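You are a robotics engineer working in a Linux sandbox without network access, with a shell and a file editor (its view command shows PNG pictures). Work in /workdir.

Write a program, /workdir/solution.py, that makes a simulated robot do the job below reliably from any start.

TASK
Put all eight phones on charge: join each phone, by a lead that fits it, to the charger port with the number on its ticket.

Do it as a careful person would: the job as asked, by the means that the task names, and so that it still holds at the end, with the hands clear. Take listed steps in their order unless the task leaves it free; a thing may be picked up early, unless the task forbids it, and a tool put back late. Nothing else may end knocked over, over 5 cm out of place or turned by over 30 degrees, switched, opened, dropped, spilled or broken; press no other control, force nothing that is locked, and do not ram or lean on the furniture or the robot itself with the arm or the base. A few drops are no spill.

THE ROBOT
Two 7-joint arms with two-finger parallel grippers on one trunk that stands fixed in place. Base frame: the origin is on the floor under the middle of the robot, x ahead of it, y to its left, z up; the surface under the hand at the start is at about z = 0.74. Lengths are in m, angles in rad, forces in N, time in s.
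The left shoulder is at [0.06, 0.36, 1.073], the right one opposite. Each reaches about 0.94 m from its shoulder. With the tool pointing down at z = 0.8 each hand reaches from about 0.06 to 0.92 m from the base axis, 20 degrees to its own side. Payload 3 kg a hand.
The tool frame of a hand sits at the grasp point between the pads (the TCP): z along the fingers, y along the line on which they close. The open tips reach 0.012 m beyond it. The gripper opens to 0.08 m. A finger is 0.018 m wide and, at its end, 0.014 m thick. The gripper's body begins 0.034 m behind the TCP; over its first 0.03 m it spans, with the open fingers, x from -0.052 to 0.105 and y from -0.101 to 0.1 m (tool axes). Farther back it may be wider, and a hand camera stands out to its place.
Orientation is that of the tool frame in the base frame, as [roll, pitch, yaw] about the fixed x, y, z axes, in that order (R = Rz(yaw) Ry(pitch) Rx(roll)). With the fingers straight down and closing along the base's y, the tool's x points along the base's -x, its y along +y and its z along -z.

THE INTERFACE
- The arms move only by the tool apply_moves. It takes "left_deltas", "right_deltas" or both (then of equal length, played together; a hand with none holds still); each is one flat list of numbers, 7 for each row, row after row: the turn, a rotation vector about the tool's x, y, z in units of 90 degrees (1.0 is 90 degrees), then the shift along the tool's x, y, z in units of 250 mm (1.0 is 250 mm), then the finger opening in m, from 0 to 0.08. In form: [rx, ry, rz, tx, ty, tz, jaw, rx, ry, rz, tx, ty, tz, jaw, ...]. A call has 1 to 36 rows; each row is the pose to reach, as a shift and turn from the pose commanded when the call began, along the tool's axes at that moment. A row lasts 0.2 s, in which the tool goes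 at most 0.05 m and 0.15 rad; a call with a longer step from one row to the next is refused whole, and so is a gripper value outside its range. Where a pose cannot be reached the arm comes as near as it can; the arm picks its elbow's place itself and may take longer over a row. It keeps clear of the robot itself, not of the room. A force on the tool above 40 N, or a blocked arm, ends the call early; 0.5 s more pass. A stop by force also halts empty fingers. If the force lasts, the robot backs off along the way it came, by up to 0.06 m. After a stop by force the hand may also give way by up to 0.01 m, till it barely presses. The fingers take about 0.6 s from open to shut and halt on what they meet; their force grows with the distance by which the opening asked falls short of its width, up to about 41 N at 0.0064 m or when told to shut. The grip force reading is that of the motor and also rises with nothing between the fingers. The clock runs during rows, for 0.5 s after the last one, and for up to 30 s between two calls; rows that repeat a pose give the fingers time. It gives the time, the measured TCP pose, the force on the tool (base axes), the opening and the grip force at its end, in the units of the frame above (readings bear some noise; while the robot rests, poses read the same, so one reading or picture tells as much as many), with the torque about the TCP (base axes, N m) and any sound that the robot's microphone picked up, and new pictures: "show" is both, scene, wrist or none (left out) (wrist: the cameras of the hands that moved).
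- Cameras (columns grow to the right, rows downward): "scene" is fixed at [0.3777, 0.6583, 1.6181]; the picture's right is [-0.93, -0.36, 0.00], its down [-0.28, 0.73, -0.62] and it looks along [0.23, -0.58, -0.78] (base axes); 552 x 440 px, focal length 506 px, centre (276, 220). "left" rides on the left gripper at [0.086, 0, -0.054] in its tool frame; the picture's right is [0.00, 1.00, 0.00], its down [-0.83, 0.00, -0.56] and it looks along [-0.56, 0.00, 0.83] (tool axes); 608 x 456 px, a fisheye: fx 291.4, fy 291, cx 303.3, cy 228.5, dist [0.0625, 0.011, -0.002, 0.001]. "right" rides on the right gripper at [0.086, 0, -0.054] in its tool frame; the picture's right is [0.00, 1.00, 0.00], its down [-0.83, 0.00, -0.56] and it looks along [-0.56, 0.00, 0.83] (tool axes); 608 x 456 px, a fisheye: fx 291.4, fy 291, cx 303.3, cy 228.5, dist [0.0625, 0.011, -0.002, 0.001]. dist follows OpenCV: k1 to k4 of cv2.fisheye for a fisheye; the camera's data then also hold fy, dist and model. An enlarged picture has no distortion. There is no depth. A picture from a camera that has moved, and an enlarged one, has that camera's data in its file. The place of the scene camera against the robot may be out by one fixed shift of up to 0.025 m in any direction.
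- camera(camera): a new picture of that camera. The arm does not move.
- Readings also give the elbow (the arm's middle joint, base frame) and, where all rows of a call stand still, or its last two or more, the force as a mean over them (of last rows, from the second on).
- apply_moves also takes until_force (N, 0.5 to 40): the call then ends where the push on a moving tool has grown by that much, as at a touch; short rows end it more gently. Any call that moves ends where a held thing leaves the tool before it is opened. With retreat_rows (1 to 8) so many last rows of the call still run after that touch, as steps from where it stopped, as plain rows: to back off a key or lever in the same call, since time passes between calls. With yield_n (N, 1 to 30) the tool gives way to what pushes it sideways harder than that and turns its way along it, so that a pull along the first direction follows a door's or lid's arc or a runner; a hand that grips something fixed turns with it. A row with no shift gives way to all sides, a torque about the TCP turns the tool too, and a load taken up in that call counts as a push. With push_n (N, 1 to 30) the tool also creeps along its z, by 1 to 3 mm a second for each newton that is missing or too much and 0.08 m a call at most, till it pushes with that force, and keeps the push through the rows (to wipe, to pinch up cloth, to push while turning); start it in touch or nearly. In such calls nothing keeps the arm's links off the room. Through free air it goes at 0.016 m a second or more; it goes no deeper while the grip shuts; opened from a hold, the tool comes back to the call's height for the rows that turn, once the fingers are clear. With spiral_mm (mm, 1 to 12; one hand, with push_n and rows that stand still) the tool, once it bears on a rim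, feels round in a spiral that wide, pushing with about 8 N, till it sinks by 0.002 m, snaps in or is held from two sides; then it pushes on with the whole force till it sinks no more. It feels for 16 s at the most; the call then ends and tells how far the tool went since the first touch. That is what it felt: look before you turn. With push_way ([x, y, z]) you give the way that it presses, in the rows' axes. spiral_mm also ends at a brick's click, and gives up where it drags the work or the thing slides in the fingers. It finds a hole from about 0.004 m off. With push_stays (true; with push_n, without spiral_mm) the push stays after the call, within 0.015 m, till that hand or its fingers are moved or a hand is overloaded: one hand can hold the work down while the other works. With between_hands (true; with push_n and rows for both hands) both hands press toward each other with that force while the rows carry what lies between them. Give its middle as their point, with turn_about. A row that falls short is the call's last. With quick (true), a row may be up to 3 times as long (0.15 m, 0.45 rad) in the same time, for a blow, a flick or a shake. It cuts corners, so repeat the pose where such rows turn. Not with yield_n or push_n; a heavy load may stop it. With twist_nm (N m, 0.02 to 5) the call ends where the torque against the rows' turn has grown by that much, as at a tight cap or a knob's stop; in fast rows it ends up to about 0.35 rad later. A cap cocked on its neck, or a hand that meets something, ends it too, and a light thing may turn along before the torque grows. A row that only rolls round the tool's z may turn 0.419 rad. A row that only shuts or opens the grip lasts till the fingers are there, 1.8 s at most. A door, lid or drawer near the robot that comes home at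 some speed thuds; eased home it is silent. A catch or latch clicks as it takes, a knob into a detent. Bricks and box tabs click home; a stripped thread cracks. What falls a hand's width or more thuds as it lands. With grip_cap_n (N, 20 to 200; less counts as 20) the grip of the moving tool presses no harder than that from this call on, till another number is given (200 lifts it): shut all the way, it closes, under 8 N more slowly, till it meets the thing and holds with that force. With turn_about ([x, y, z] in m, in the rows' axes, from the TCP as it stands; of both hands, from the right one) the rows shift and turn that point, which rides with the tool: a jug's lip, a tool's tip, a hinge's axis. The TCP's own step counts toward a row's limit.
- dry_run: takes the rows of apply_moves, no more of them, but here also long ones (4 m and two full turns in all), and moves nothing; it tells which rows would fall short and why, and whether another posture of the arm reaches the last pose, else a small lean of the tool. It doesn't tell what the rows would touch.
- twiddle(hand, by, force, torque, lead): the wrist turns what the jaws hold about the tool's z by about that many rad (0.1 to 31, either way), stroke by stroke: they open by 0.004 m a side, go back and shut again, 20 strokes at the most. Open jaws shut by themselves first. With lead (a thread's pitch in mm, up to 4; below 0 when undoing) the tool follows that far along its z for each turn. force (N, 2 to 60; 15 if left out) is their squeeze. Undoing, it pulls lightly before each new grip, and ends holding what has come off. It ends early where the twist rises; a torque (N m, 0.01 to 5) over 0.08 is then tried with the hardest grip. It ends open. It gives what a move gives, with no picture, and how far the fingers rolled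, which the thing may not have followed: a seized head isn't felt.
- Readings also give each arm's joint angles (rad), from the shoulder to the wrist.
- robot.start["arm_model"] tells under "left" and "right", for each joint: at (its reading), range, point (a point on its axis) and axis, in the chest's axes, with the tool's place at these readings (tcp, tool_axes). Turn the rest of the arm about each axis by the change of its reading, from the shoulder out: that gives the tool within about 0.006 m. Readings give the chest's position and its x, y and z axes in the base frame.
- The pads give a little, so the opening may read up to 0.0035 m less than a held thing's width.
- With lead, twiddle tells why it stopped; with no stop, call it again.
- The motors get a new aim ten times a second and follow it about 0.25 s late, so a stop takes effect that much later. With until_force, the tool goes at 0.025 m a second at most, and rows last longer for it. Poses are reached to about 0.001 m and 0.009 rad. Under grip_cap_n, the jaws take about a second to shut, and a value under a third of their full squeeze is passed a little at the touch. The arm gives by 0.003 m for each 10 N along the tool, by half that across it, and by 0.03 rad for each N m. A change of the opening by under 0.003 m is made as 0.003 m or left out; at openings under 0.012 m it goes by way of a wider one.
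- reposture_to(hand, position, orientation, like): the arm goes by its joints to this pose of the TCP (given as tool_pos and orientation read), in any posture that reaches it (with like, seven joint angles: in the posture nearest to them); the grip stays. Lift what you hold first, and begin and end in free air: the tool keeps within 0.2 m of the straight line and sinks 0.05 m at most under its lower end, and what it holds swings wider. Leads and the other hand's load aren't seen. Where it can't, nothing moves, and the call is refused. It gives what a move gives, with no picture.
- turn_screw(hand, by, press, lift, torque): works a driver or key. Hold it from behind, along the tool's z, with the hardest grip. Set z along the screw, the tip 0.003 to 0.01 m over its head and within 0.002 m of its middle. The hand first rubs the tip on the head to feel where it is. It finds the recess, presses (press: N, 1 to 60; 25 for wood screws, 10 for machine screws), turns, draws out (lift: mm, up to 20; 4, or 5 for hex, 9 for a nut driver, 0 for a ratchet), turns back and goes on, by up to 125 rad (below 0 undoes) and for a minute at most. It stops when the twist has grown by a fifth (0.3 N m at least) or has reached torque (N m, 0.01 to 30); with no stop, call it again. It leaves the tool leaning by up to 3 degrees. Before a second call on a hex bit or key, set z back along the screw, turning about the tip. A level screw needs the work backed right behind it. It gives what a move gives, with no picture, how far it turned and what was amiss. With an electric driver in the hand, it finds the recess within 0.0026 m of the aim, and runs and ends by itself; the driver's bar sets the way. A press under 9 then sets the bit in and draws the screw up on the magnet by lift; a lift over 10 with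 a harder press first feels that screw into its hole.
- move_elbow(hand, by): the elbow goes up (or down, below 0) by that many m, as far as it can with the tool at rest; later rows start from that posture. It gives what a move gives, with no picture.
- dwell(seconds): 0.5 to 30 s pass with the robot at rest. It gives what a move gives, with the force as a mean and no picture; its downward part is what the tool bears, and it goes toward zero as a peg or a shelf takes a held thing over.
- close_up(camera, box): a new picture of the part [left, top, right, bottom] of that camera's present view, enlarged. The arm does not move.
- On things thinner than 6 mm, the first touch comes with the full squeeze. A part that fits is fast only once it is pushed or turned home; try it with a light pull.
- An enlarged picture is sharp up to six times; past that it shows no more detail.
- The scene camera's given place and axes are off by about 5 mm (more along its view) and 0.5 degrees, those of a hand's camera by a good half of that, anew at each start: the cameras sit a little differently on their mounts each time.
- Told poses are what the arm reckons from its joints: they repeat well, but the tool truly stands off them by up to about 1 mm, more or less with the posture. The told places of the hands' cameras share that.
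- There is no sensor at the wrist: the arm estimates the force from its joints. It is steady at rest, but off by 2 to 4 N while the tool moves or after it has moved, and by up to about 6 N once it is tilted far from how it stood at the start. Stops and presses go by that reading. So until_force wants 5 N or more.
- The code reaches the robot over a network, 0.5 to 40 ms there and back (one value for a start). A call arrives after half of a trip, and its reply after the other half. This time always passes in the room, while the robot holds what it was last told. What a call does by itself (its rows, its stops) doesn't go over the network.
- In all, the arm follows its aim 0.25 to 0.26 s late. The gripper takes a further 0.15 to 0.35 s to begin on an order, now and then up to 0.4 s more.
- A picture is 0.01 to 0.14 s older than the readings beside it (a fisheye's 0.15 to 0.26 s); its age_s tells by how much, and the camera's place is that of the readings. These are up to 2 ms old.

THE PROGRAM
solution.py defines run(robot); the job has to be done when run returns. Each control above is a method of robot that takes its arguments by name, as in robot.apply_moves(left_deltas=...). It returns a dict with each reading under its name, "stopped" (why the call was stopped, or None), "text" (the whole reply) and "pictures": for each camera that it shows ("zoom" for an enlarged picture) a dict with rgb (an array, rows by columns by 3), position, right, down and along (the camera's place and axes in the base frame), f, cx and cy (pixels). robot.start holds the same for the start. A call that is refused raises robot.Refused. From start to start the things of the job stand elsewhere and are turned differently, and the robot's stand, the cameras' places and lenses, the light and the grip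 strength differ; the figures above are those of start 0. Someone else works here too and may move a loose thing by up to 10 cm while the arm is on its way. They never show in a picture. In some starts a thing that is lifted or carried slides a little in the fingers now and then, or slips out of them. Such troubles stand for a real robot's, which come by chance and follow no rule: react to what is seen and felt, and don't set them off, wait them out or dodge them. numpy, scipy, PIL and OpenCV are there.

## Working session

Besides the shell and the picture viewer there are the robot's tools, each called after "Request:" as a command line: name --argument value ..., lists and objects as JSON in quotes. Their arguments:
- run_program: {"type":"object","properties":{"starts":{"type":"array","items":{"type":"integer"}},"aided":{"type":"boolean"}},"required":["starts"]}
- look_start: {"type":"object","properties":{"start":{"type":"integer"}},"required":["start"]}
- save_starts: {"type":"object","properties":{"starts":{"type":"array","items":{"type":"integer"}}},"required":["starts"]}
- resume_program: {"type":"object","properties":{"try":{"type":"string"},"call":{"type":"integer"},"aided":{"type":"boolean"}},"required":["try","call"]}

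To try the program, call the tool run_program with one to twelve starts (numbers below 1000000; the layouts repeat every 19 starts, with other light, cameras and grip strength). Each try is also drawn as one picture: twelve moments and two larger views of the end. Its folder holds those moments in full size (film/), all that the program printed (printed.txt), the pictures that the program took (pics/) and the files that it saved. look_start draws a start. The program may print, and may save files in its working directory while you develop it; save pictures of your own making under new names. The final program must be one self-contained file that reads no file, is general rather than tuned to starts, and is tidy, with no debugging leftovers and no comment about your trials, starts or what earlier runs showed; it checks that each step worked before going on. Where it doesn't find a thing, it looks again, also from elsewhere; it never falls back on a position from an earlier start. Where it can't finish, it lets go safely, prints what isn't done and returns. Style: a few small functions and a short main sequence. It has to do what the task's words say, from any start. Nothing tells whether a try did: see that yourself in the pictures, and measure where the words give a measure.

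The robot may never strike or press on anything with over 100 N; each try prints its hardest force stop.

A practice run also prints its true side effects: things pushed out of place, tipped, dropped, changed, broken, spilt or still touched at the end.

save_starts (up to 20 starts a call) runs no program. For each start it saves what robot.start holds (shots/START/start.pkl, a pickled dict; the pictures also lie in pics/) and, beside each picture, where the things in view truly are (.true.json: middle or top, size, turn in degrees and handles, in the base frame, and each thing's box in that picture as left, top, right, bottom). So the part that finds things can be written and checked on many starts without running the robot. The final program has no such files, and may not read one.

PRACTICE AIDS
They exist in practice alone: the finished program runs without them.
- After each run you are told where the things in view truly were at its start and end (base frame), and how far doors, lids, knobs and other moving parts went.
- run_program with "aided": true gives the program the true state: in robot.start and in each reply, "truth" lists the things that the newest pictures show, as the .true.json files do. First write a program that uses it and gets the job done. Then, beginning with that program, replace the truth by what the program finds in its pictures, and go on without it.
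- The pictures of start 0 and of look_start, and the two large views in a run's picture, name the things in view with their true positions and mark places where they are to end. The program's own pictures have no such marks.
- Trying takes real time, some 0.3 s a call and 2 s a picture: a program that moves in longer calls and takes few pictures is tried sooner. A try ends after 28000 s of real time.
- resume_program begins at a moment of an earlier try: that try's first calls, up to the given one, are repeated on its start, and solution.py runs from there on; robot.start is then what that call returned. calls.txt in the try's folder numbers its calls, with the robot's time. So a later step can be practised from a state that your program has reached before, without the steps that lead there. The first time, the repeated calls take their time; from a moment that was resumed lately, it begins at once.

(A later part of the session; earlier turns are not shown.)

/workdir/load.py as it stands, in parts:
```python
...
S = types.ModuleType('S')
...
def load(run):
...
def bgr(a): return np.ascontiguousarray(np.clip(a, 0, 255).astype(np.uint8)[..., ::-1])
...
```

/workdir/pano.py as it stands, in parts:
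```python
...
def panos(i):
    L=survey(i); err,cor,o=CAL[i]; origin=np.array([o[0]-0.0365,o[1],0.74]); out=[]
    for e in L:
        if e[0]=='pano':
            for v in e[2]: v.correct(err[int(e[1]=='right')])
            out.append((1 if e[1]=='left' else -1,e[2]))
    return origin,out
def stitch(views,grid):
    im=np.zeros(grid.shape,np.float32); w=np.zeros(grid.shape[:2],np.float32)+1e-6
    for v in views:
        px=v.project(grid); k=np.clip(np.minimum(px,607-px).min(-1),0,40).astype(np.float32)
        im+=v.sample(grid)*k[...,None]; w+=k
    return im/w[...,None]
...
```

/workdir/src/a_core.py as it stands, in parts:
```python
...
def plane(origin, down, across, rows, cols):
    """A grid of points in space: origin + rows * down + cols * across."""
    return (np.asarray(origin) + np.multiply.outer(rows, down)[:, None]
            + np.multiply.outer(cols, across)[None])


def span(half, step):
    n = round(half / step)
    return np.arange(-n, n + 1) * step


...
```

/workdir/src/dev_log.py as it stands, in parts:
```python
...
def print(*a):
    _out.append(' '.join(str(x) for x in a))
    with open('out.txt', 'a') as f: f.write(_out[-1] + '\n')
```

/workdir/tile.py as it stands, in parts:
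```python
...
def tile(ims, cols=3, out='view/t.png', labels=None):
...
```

View /workdir/view/t.png

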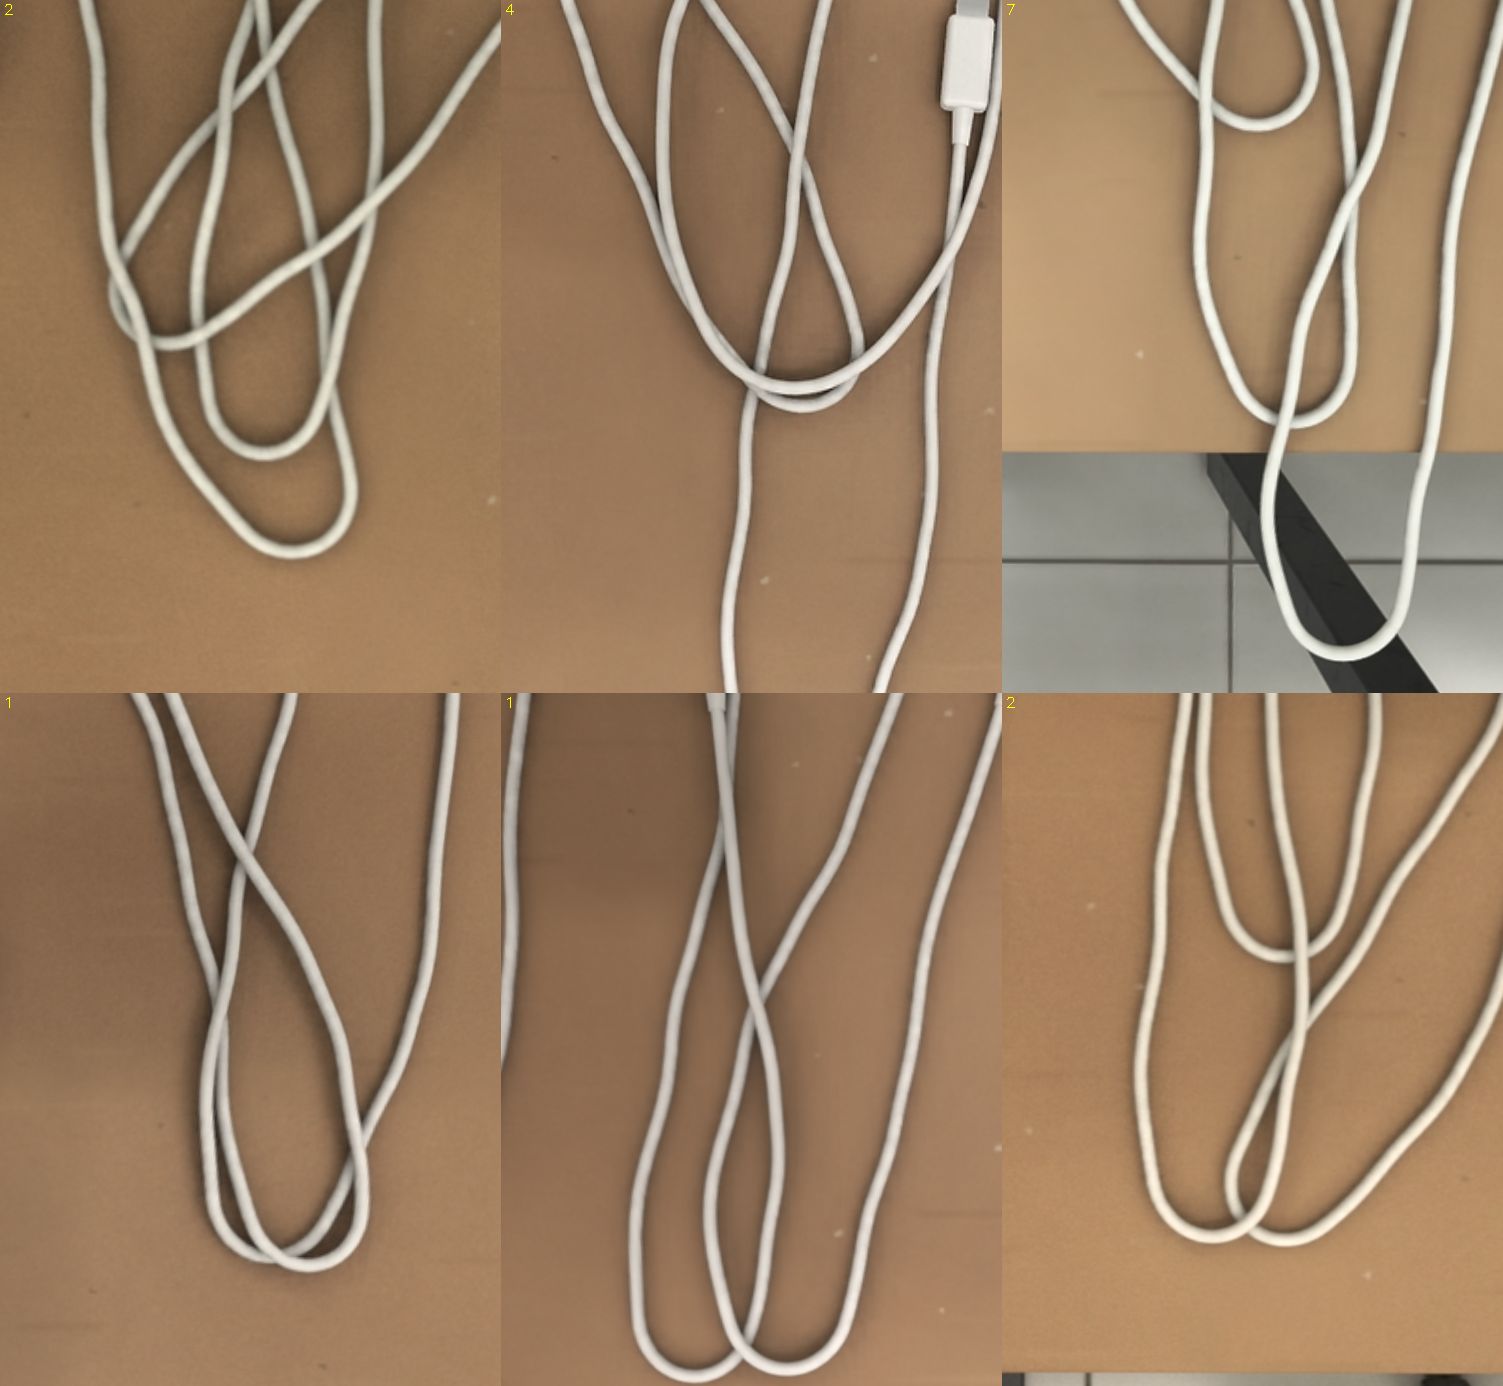

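```bash
cd /workdir && ls && cat src/a_core.py
```

```text
ba0.pkl
ba0.py
cal_all.pkl
cal_all.py
dev.py
load.py
ortho0.py
pano.py
pics
ports0.py
ports1.py
runs
shots
solution.py
src
start0
tile.py
view
"""Put eight phones on charge: join each one to the charger port that its ticket names."""
import numpy as np
import cv2
from scipy import ndimage, sparse
from scipy.optimize import least_squares, linear_sum_assignment
from scipy.sparse.csgraph import dijkstra
from scipy.spatial.transform import Rotation

UP = np.array([0.0, 0.0, 1.0])
TABLE_Z = 0.74
FINGER_TIP = 0.012      # how far the fingers reach beyond the TCP


class Failed(Exception):
    """A step did not work."""


# ---------------------------------------------------------------- geometry

def turn(yaw=0.0, pitch=0.0, roll=0.0):
    """Axes of a thing that heads along yaw, with its nose raised by pitch."""
    return Rotation.from_euler('xyz', [roll, -pitch, yaw]).as_matrix()


def tool_axes(yaw=0.0, pitch=0.0, roll=0.0):
    """Fingers down, camera looking along yaw; pitch leans the finger tips that way."""
    return turn(yaw, pitch, roll) @ np.diag([-1.0, 1.0, -1.0])


def wrap(angle):
    return (angle + np.pi) % (2 * np.pi) - np.pi


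def plane(origin, down, across, rows, cols):
    """A grid of points in space: origin + rows * down + cols * across."""
    return (np.asarray(origin) + np.multiply.outer(rows, down)[:, None]
            + np.multiply.outer(cols, across)[None])


def span(half, step):
    n = round(half / step)
    return np.arange(-n, n + 1) * step


def peak(score):
    """Row and column of the highest score, to a fraction of a cell."""
    index = np.unravel_index(np.argmax(score), score.shape)
    place = np.array(index, float)
    for axis, i in enumerate(index):
        if 0 < i < score.shape[axis] - 1:
            a, b, c = np.moveaxis(score, axis, -1)[index[:axis] + index[axis + 1:]][i - 1:i + 2]
            place[axis] += 0.5 * (a - c) / min(a - 2 * b + c, -1e-9)
    return place


# ---------------------------------------------------------------- cameras and arms

class View:
    """An enlarged (pinhole) picture of a hand's camera, with the mount's error taken out."""

    def __init__(self, picture, mount_error):
        self.rgb = np.ascontiguousarray(picture['rgb'])
        self.f = float(picture['f'])
        self.centre = np.array([picture['cx'], picture['cy']]) - 0.5
        self.told_pos, self.told_axes = camera_pose(picture)
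        self.correct(mount_error)

    def correct(self, mount_error):
        self.pos = self.told_pos + self.told_axes @ mount_error[:3]
        self.axes = self.told_axes @ Rotation.from_rotvec(mount_error[3:]).as_matrix()

    def project(self, points):
        local = (points - self.pos) @ self.axes
        return local[..., :2] / np.maximum(local[..., 2:], 1e-6) * self.f + self.centre

    def sees(self, points, margin=0):
        pixels = self.project(points)
        return np.all((pixels >= margin) & (pixels <= np.array(self.rgb.shape[1::-1]) - 1 - margin), axis=-1)

    def sample(self, grid):
        """The colours seen at a grid of points in space."""
        pixels = self.project(grid).astype(np.float32)
        return cv2.remap(self.rgb, pixels[..., 0], pixels[..., 1], cv2.INTER_LINEAR,
                         borderMode=cv2.BORDER_REPLICATE).astype(np.float32)


def camera_pose(picture):
    axes = np.array([picture['right'], picture['down'], picture['along']], float).T
    return np.array(picture['position'], float), Rotation.from_matrix(axes).as_matrix()


class Arm:
    """One arm with its gripper and camera. Poses are in the base frame."""

    def __init__(self, robot, name):
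        self.robot, self.name = robot, name
        self.side = 1 if name == 'left' else -1
        self.read(robot.start)
        self.jaw = 0.08
        self.lens = robot.start['pictures'][name]
        pos, axes = camera_pose(self.lens)
        self.mount_pos, self.mount_axes = self.axes.T @ (pos - self.pos), self.axes.T @ axes
        self.mount_error = np.zeros(6)

    def read(self, reply):
        self.reply = reply
        self.pos = np.array(reply[self.name + '_tool_pos'], float)
        self.axes = Rotation.from_euler('xyz', reply[self.name + '_orientation']).as_matrix()
        self.force = np.array(reply[self.name + '_force'], float)
        self.width = reply[self.name + '_width']
        return reply

    def play(self, rows, **options):
        """Run rows of (turn, shift), given in base axes from the present pose."""
        flat = [[*(self.axes.T @ spin / (np.pi / 2)), *(self.axes.T @ shift / 0.25), self.jaw] for spin, shift in rows]
        return self.read(self.robot.apply_moves(**{self.name + '_deltas': np.ravel(flat).tolist()}, **options))

    def shift(self, by, spin=np.zeros(3), step=0.04, rest=0, **options):
        """Go straight by a shift and a turn, at most step m a row; rest rows stand still at the end."""
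        by = np.asarray(by, float)
        count = int(max(np.linalg.norm(by) / step, np.linalg.norm(spin) / 0.13)) + 1
        parts = (count + rest - 1) // 36 + 1
        for part in range(parts):
            n = -(-count // parts)
            shares = [(i + 1) / n / parts for i in range(n)] + [1 / parts] * (rest if part == parts - 1 else 0)
            reply = self.play([(spin * s, by * s) for s in shares[:36]], **options)
            if reply['stopped']:
                break
        return reply

    def move(self, pos, axes=None, **options):
        spin = np.zeros(3) if axes is None else Rotation.from_matrix(axes @ self.axes.T).as_rotvec()
        return self.shift(pos - self.pos, spin, **options)

    def grip(self, opening):
        self.jaw = float(opening)
        return self.shift(np.zeros(3), rest=3)

    def pixels(self, points):
        """Where points lie in the hand camera's present fisheye view."""
        local = (points - self.pos - self.axes @ self.mount_pos) @ (self.axes @ self.mount_axes)
        radius = np.maximum(np.hypot(local[:, 0], local[:, 1]), 1e-9)
        angle = np.arctan2(radius, local[:, 2])
        bent = angle * np.polyval([*self.lens['dist'][::-1], 1.0], angle ** 2)
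        return local[:, :2] * (bent / radius)[:, None] * self.lens['f'] + [self.lens['cx'], self.lens['cy']]

    def look(self, points, margin=0.0):
        """An enlarged picture that takes in these points, with a margin in m round them."""
        corners = margin * np.vstack([np.eye(3), -np.eye(3)])
        pixels = self.pixels((np.reshape(points, (-1, 1, 3)) + corners).reshape(-1, 3))
        size = np.array(self.lens['rgb'].shape[1::-1])
        low = np.clip(pixels.min(0), 0, size - 40)
        high = np.clip(pixels.max(0), low + 40, size)
        reply = self.robot.close_up(camera=self.name, box=[*low.tolist(), *high.tolist()])
        return View(reply['pictures']['zoom'], self.mount_error)
```

```bash
cd /workdir && cat src/b_rack.py src/dev_log.py src/x_survey.py load.py pano.py tile.py ports1.py
```

```text
# ---------------------------------------------------------------- the rack

# Rack frame: origin on the table under the middle of the lower row of phone ports, x into the ports.
SLOTS = np.array([[x, y, z] for x, z in ((0.0, 0.024), (0.1, 0.074)) for y in (0.132, 0.044, -0.044, -0.132)])
TICKET_AT = np.array([0.0365, 0.0, 0.0115])     # from a slot's floor under the port
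TICKET_HALF = np.array([0.0212, 0.0202])


def ticket_colour(rgb):
    """High on the pale yellow of a ticket."""
    pale = np.minimum(rgb[..., 0], rgb[..., 1])
    return pale * np.clip((pale - rgb[..., 2]) / (0.12 * pale + 1) + 0.3, 0.2, 1) * np.clip(rgb[..., 2] / (0.5 * pale + 1), 0, 1)


def find_rack(view):
    """The rack's origin and yaw, roughly, from the two rows of tickets; None if they don't show."""
    step = 0.003
    xs, ys = np.arange(0.2, 0.95, step), np.arange(-0.55, 0.55, step)
    tickets = SLOTS + TICKET_AT
    maps = {}
    for z in set(tickets[:, 2]):
        grid = plane([0, 0, TABLE_Z + z], [1, 0, 0], [0, 1, 0], xs, ys)
        colour = ticket_colour(view.sample(grid)) * view.sees(grid)
        maps[z] = np.sqrt(np.maximum(cv2.blur(colour, (13, 13)) - cv2.blur(colour, (21, 21)), 0))
    best = (0, None, None)
    for yaw in span(0.3, 0.03):
        total = sum(ndimage.shift(maps[z], -(turn(yaw) @ [x, y, 0])[:2] / step, order=0) for x, y, z in tickets)
        if total.max() > best[0]:
            row, col = peak(total)
            best = (total.max(), np.array([xs[0] + row * step, ys[0] + col * step, TABLE_Z]), yaw)
    return best


def ticket_corners(view, middle, yaw):
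    """The corners of the ticket near middle, on the level of middle; None if it isn't plainly seen."""
    step, axes = 0.0005, turn(yaw)
    grid = plane(middle, axes[:, 0], axes[:, 1], span(0.04, step), span(0.04, step))
    colour = ticket_colour(view.sample(grid))
    paper = colour > 0.6 * np.percentile(colour[50:110, 50:110], 80)
    labels, _ = ndimage.label(ndimage.binary_opening(ndimage.binary_fill_holes(paper), iterations=5))
    if not labels[80, 80]:
        return None
    box = cv2.boxPoints(cv2.minAreaRect(np.argwhere(labels == labels[80, 80]).astype(np.float32)))
    lines, offsets = [], span(4, 0.25)
    for a, b in zip(box, np.roll(box, -1, 0)):
        out = np.array([b[1] - a[1], a[0] - b[0]]) / np.linalg.norm(b - a)
        out *= np.sign(out @ (a - box.mean(0)))
        strip = plane(a, b - a, out, np.linspace(0.1, 0.9, 30), offsets)
        drop = -np.gradient(ndimage.map_coordinates(colour, strip.transpose(2, 0, 1), order=1), axis=1)
        drop = np.maximum(drop - 0.4 * drop.max(1, keepdims=True), 0) + 1e-9
        edge = strip[:, len(offsets) // 2] + np.outer(drop @ offsets / drop.sum(1), out)
        dx, dy, x, y = cv2.fitLine(edge.astype(np.float32), cv2.DIST_HUBER, 0.3, 0.01, 0.01).ravel()
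        lines.append([-dy, dx, dy * x - dx * y])
    crossings = np.cross(lines, np.roll(lines, -1, 0))
    local = (crossings[:, :2] / crossings[:, 2:] - 80) * step
    local = local[np.argsort(np.arctan2(*(local - local.mean(0)).T[::-1]))]
    corners = middle + local @ axes[:, :2].T
    sides = np.linalg.norm(local - np.roll(local, 1, 0), axis=1)
    return corners if np.all(abs(sides - 0.0415) < 0.004) and view.sees(corners, 3).all() else None


def fit_mounts(sightings):
    """Both cameras' mount errors and the tickets' corners, from (hand, view, ticket, corners) sightings."""
    hand, ticket = (np.array([s[i] for s in sightings]) for i in (0, 2))
    pos, axes = np.array([s[1].told_pos for s in sightings]), np.array([s[1].told_axes for s in sightings])
    rays = np.array([(s[3] - s[1].pos) @ s[1].axes for s in sightings])
    rays /= np.linalg.norm(rays, axis=2, keepdims=True)

    def misses(x):
        errors, corners = x[:12].reshape(2, 6), x[12:].reshape(8, 4, 3)
        local = (corners[ticket] - pos[:, None]) @ axes - errors[hand, None, :3]
        local = local @ Rotation.from_rotvec(errors[:, 3:]).as_matrix()[hand]
        return np.r_[np.cross(rays, local).ravel(), 0.03 * x[:12]]

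    guess = [np.median([s[3] for s in sightings if s[2] == i], axis=0) for i in range(8)]
    fit = least_squares(misses, np.r_[np.zeros(12), np.ravel(guess)], loss='soft_l1', f_scale=0.0002, x_scale=0.001)
    return fit.x[:12].reshape(2, 6), fit.x[12:].reshape(8, 4, 3), np.median(abs(fit.fun))

# ================= development only
import pickle, json, time
np.set_printoptions(precision=4, suppress=True, linewidth=170)
LOG = []
_zooms = [0]
_vinit = View.__init__
def _vi(self, picture, mount_error):
    _vinit(self, picture, mount_error); self.index = _zooms[0]; _zooms[0] += 1
View.__init__ = _vi
View.__getstate__ = lambda self: {k: v for k, v in self.__dict__.items() if k != 'rgb'}
def note(tag, *data):
    LOG.append((tag,) + data)
def dump():
    class P(pickle.Pickler):
        def persistent_id(self, o):
            if isinstance(o, View): return ('view', {k: v for k, v in o.__dict__.items() if k != 'rgb'})
            if type(o).__module__ == View.__module__ and hasattr(o, '__dict__') and not isinstance(o, type):
                return ('obj', type(o).__name__, {k: v for k, v in o.__dict__.items() if k not in ('robot', 'lens', 'reply')})
    with open('log.pkl', 'wb') as f: P(f).dump(LOG)
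_out = []
def print(*a):
    _out.append(' '.join(str(x) for x in a))
    with open('out.txt', 'a') as f: f.write(_out[-1] + '\n')

def run(robot):
    try: survey(robot)
    finally: dump()

def survey(robot):
    arms = [Arm(robot, 'left'), Arm(robot, 'right')]
    L, R = arms
    R.move(np.array([0.42, -0.45, 1.1]), tool_axes())
    L.move(np.array([0.48, 0.0, 1.12]), tool_axes(0, -0.15), rest=1)
    v = L.look([[0.35, 0.3, 0.78], [0.35, -0.38, 0.78], [0.8, 0.3, 0.8], [0.8, -0.38, 0.8]])
    score, origin, yaw = find_rack(v); note('rack', v, score, origin, yaw)
    print('rack', score, origin, yaw)
    tickets = origin + (SLOTS + TICKET_AT) @ turn(yaw).T
    for arm, other in ((L, R), (R, L)):
        s = arm.side
        other.move(np.array([0.42, -s * 0.45, 1.1]), tool_axes())
        for x, y, z, yw, pitch, roll in [(0.08, 0.04, 0.24, 0, 0, 0), (0.06, 0.04, 0.22, -1.1, 0, 0), (0.06, 0.04, 0.22, 0, 0, 0.35), (0.06, 0.0, 0.22, 1.0, 0, 0), (0.03, 0.1, 0.17, 0, 0.2, 0), (0.06, 0.1, 0.2, 0, -0.25, -0.3)]:
            r = arm.move(origin + [x, s * y, z], tool_axes(s * yw, pitch, s * roll), rest=2)
            v = arm.look(tickets, 0.03); note('cal', arm.name, v, arm.pos, arm.axes, arm.mount_pos, arm.mount_axes)
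            print(arm.name, arm.pos - origin, r['stopped'], r[arm.name + '_joint angles'], sum(ticket_corners(v, t, yaw) is not None for t in tickets))
        # ports
        for tag, P in (('low', [0, s * 0.132, 0.029]), ('low', [0, s * 0.044, 0.029]), ('up', [0.1, s * 0.044, 0.079]), ('up', [0.1, s * 0.132, 0.079]), ('ch', [0.222, s * 0.08, 0.136])):
            r = arm.move(origin + P + [-0.05, 0, 0.025], tool_axes(), rest=2)
            v = arm.look(origin + P, 0.025 if tag != 'ch' else 0.045); note('port', arm.name, v, tag, P)
            print(arm.name, tag, arm.pos - origin - P, r['stopped'])
        arm.move(arm.pos + [-0.05, 0, 0.1], tool_axes())
        for y in (0.27, 0.40):
            r = arm.move(origin + [0.07, s * y, 0.25], tool_axes(0, -0.35), rest=2)
            print(arm.name, arm.pos - origin, r['stopped'], r[arm.name + '_joint angles'])
            vs = []
            for x0, x1 in ((-0.2, 0.05), (0.05, 0.3)):
                for y0, y1 in ((0.1, 0.32), (0.32, 0.54)):
                    vs.append(arm.look(origin + [[x, s * yy, 0] for x in (x0, x1) for yy in (y0, y1)], 0.004))
            note('pano', arm.name, vs)
        arm.move(np.array([0.42, s * 0.45, 1.1]), tool_axes())
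import pickle, glob, cv2, numpy as np, types, os
from tile import tile
np.set_printoptions(precision=4, suppress=True, linewidth=170)
S = types.ModuleType('S')
for f in sorted(glob.glob('/workdir/src/[a-h]_*.py')):
    exec(compile(open(f).read(), f, 'exec'), S.__dict__)
class LazyView(S.View):
    def __init__(self): pass
    def __getattr__(self, k):
        if k == 'rgb':
            self.rgb = np.ascontiguousarray(cv2.imread(self.path)[:, :, ::-1]); return self.rgb
        raise AttributeError(k)
def load(run):
    run = glob.glob(run)[0] if not os.path.isdir(run) else run
    zs = sorted(glob.glob(run + '/pics/*_zoom.png'), key=lambda f: int(os.path.basename(f).split('_')[0]))
    class U(pickle.Unpickler):
        def persistent_load(self, pid):
            if pid[0] == 'view':
                v = LazyView(); v.__dict__.update(pid[1]); v.path = zs[v.index] if v.index < len(zs) else None; return v
            o = object.__new__(getattr(S, pid[1])); o.__dict__.update(pid[2]); return o
    return U(open(run + '/log.pkl', 'rb')).load()
def bgr(a): return np.ascontiguousarray(np.clip(a, 0, 255).astype(np.uint8)[..., ::-1])
def survey(i): return load(glob.glob(f'/workdir/runs/00[678]_start{i}')[0])
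from load import *
CAL=pickle.load(open('cal_all.pkl','rb'))
def panos(i):
    L=survey(i); err,cor,o=CAL[i]; origin=np.array([o[0]-0.0365,o[1],0.74]); out=[]
    for e in L:
        if e[0]=='pano':
            for v in e[2]: v.correct(err[int(e[1]=='right')])
            out.append((1 if e[1]=='left' else -1,e[2]))
    return origin,out
def stitch(views,grid):
    im=np.zeros(grid.shape,np.float32); w=np.zeros(grid.shape[:2],np.float32)+1e-6
    for v in views:
        px=v.project(grid); k=np.clip(np.minimum(px,607-px).min(-1),0,40).astype(np.float32)
        im+=v.sample(grid)*k[...,None]; w+=k
    return im/w[...,None]
if __name__=='__main__':
    import sys
    ims=[];lab=[]
    for i in map(int,sys.argv[2:]):
        origin,ps=panos(i); r=float(sys.argv[1])
        for s,vs in (ps[0],ps[2]):
            ys=np.arange(0.54,0.12,-r) if s>0 else np.arange(-0.12,-0.54,-r)
            ims.append(bgr(stitch(vs,S.plane(origin+[0,0,0.003],[1,0,0],[0,1,0],np.arange(0.29,-0.2,-r),ys)))); lab.append(i)
    tile(ims,4,labels=lab)
import sys, cv2, numpy as np
def tile(ims, cols=3, out='view/t.png', labels=None):
    h=max(i.shape[0] for i in ims); w=max(i.shape[1] for i in ims)
    rows=(len(ims)+cols-1)//cols
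    o=np.zeros((rows*h,cols*w,3),np.uint8)
    for k,i in enumerate(ims):
        if i.ndim==2: i=np.dstack([i]*3)
        y,x=k//cols*h,k%cols*w
        o[y:y+i.shape[0],x:x+i.shape[1]]=i
        if labels: cv2.putText(o,str(labels[k]),(x+3,y+14),0,0.5,(0,255,255),1)
    cv2.imwrite(out,o)
if __name__=='__main__':
    cols=int(sys.argv[1]); fs=sys.argv[2:]
    tile([cv2.imread(f) for f in fs],cols,labels=[f.split('/')[-1] for f in fs])
from ports0 import *
SZ={'C':(0.0099,0.0037),'R':(0.0069,0.0069),'A':(0.0139,0.0063)}
def find(pic,c,kind):
    res=0.0001; gy=np.arange(-160,161)*res; gz=np.arange(-160,161)*res
    P=np.stack([np.full((321,321),c[0]),c[1]-gy[None,:]+0*gz[:,None],c[2]-gz[:,None]+0*gy],-1)
    g=np.log(sample(pic,P).min(-1).astype(np.float32)+15)
    w,h=SZ[kind]; a=np.arange(-90,91)*res; Y,Z=np.meshgrid(a,a)
    if kind=='R': d=np.hypot(Y,Z)-w/2; hor=abs(Y)>abs(Z)
    else: d=np.maximum(abs(Y)-w/2,abs(Z)-h/2); hor=abs(Y)-w/2>abs(Z)-h/2
    k=d/0.0003*np.exp(-0.5*(d/0.0003)**2)
    S=1
    for m in (hor&(Y>0),hor&(Y<0),~hor&(Z>0),~hor&(Z<0)):
        kk=k*m; kk=np.maximum(kk,0)/np.maximum(kk,0).sum()+np.minimum(kk,0)/np.maximum(-kk,0).sum()
        S=S*np.maximum(cv2.matchTemplate(g,kk.astype(np.float32),cv2.TM_CCORR),0)**0.25
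    i,j=np.unravel_index(S.argmax(),S.shape)
    sub=lambda a,b,c:0.5*(a-c)/(a-2*b+c)
    di=sub(*S[i-1:i+2,j]); dj=sub(*S[i,j-1:j+2])
    return np.array([c[0],c[1]-(j+dj-70)*res,c[2]-(i+di-70)*res]),S.max()
if __name__=='__main__':
  for nm,row,kinds,dz in (('low',low,'CCRC',-0.003),('up',up,'CRCC',-0.003),('ch',ch,'A'*8,-0.007)):
    for i,c in enumerate(row):
        c=np.array(c)+[0,0,dz]; rays=[]
        for f in sorted(glob.glob(f'runs/004_start0/x_?{nm}{i}_?.json')):
            pic=cal(f[:-5]); X,s=find(pic,c,kinds[i]); print('   ',f[-14:],X,round(s,2)); rays.append((pic,pic.proj(X)[0]))
        if rays: print(nm,i,tri(rays))
```

```bash
cd /workdir && python pano.py 0.001 0 1 2 3 && ls runs && cat runs/005_start0/calls.txt | head -40
```

```text
002_start0
003_start0
004_start0
005_start0
006_start1
006_start11
007_start0
007_start2
007_start3
007_start4
007_start5
007_start6
007_start7
007_start8
007_start9
008_start10
008_start12
008_start13
008_start14
008_start15
008_start16
008_start17
008_start18
1 1.5 s apply_moves
2 4.3 s apply_moves
3 4.3 s camera
4 6.2 s apply_moves
5 6.2 s close_up
6 8.2 s apply_moves
7 8.2 s close_up
8 9.8 s apply_moves
9 9.8 s close_up
10 11.9 s apply_moves
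11 13.8 s apply_moves
12 13.9 s camera
13 13.9 s close_up
14 13.9 s camera
15 15.0 s apply_moves
16 15.1 s close_up
17 16.7 s apply_moves
18 16.8 s close_up
19 31.1 s apply_moves
20 31.2 s close_up
21 33.9 s apply_moves
22 33.9 s close_up
23 36.1 s apply_moves
24 36.1 s close_up
25 37.5 s apply_moves
26 37.5 s camera
27 39.6 s apply_moves
28 39.6 s camera
```

View /workdir/view/t.png

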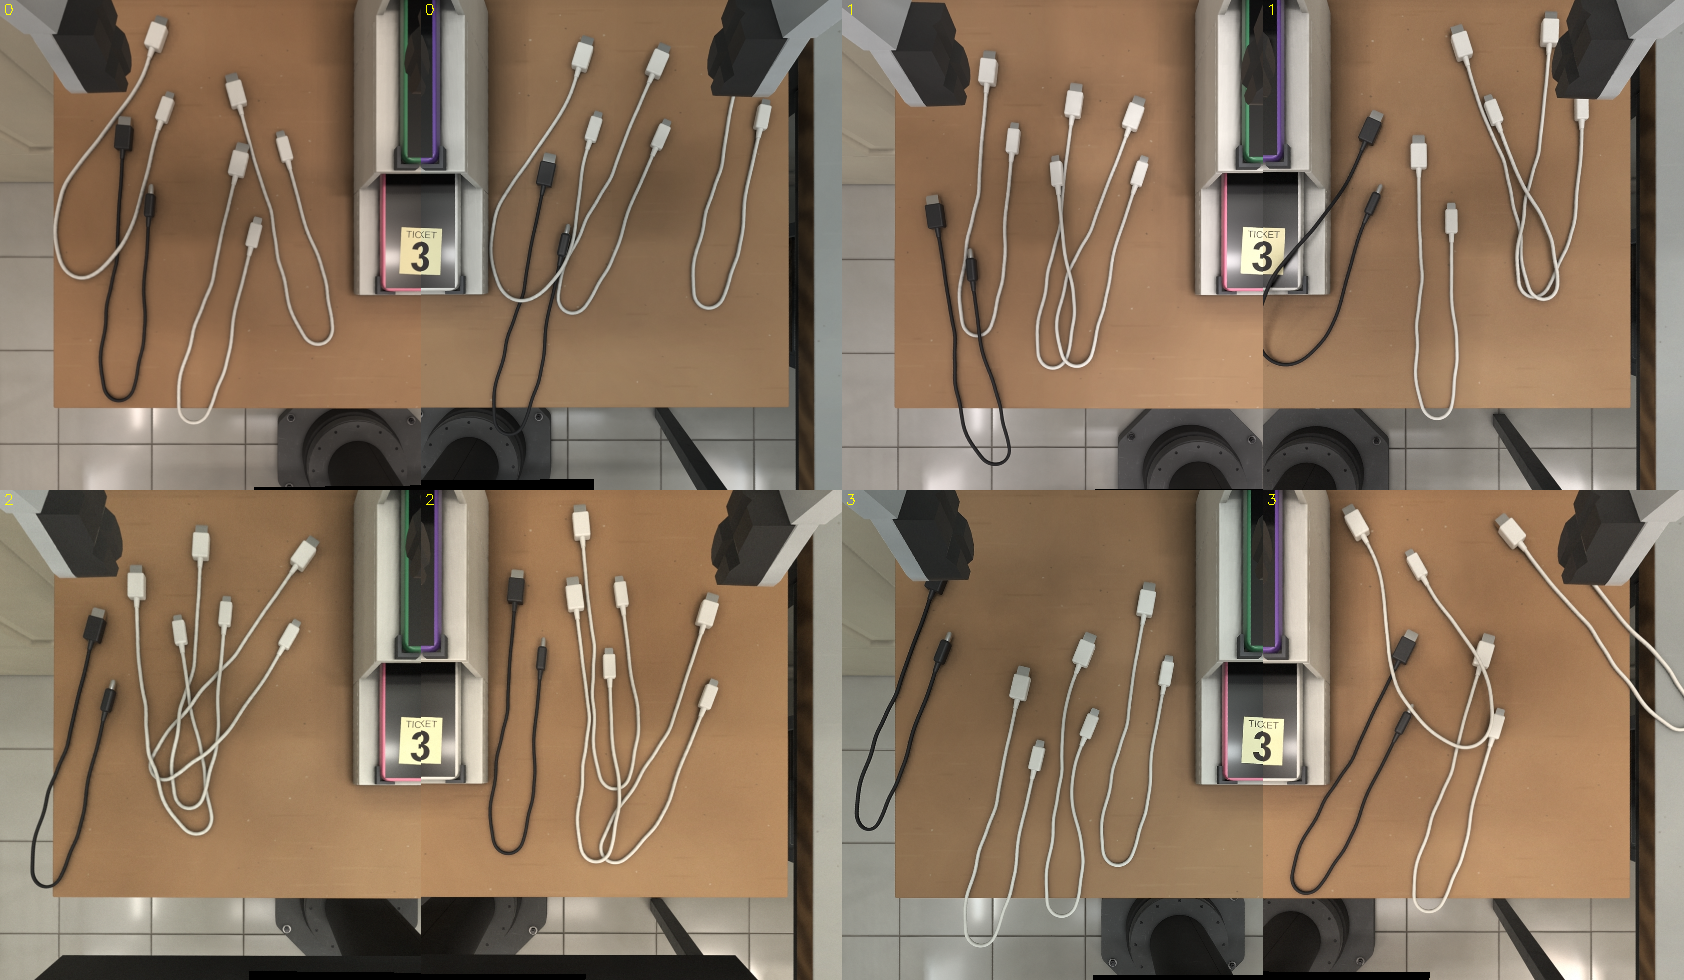

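View /workdir/start0/pics/000_scene.png

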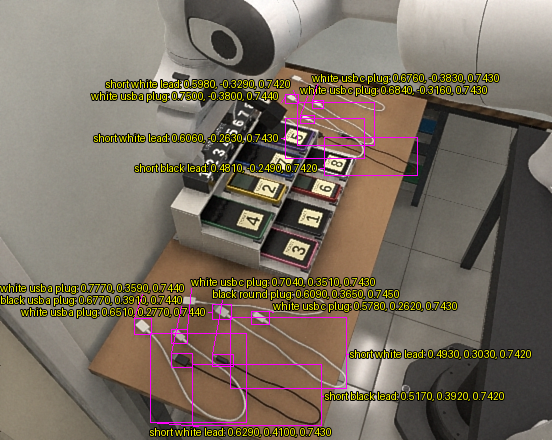

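```bash
cd /workdir && cat > /tmp/a.py <<'E'
import sys; sys.path.insert(0,'/workdir')
from pano import *
ims=[]
for i,k,c in ((0,0,(0.15,0.28)),(0,0,(0.13,0.40)),(3,2,(0.10,-0.31)),(2,2,(0.16,-0.27))):
    o,ps=panos(i); s,vs=ps[k]
    g=S.plane(o+[c[0],c[1],0.004],[-1,0,0],[0,-1,0],S.span(0.075,0.00025),S.span(0.05,0.00025))
    ims.append(bgr(stitch(vs,g)))
tile(ims,4)
# rack side
o,ps=panos(0); s,vs=ps[1]
g=S.plane(o+[0,0.186,0],[0,0,1],[1,0,0],np.arange(0.17,-0.02,-0.0005),np.arange(-0.05,0.3,0.0005))
im=bgr(stitch(vs,g))
for x in np.arange(-0.05,0.3,0.05): cv2.line(im,(int((x+0.05)/0.0005),0),(int((x+0.05)/0.0005),10),(0,0,255))
for z in np.arange(0,0.17,0.025): cv2.line(im,(0,int((0.17-z)/0.0005)),(10,int((0.17-z)/0.0005)),(0,0,255))
cv2.imwrite('view/u.png',im)
E
python /tmp/a.py; python - <<'E'
import json
for t in json.load(open('/workdir/shots/0/pics/000_scene.true.json')) if False else []: pass
import glob
print(glob.glob('/workdir/shots/0/*'),glob.glob('/workdir/shots/0/pics/*'))
E
```

```text
['/workdir/shots/0/start.pkl', '/workdir/shots/0/pics'] ['/workdir/shots/0/pics/000_scene.png', '/workdir/shots/0/pics/000_left.json', '/workdir/shots/0/pics/000_left.png', '/workdir/shots/0/pics/000_scene.json', '/workdir/shots/0/pics/000_scene.true.json', '/workdir/shots/0/pics/000_right.true.json', '/workdir/shots/0/pics/000_right.png', '/workdir/shots/0/pics/000_left.true.json', '/workdir/shots/0/pics/000_right.json']
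```

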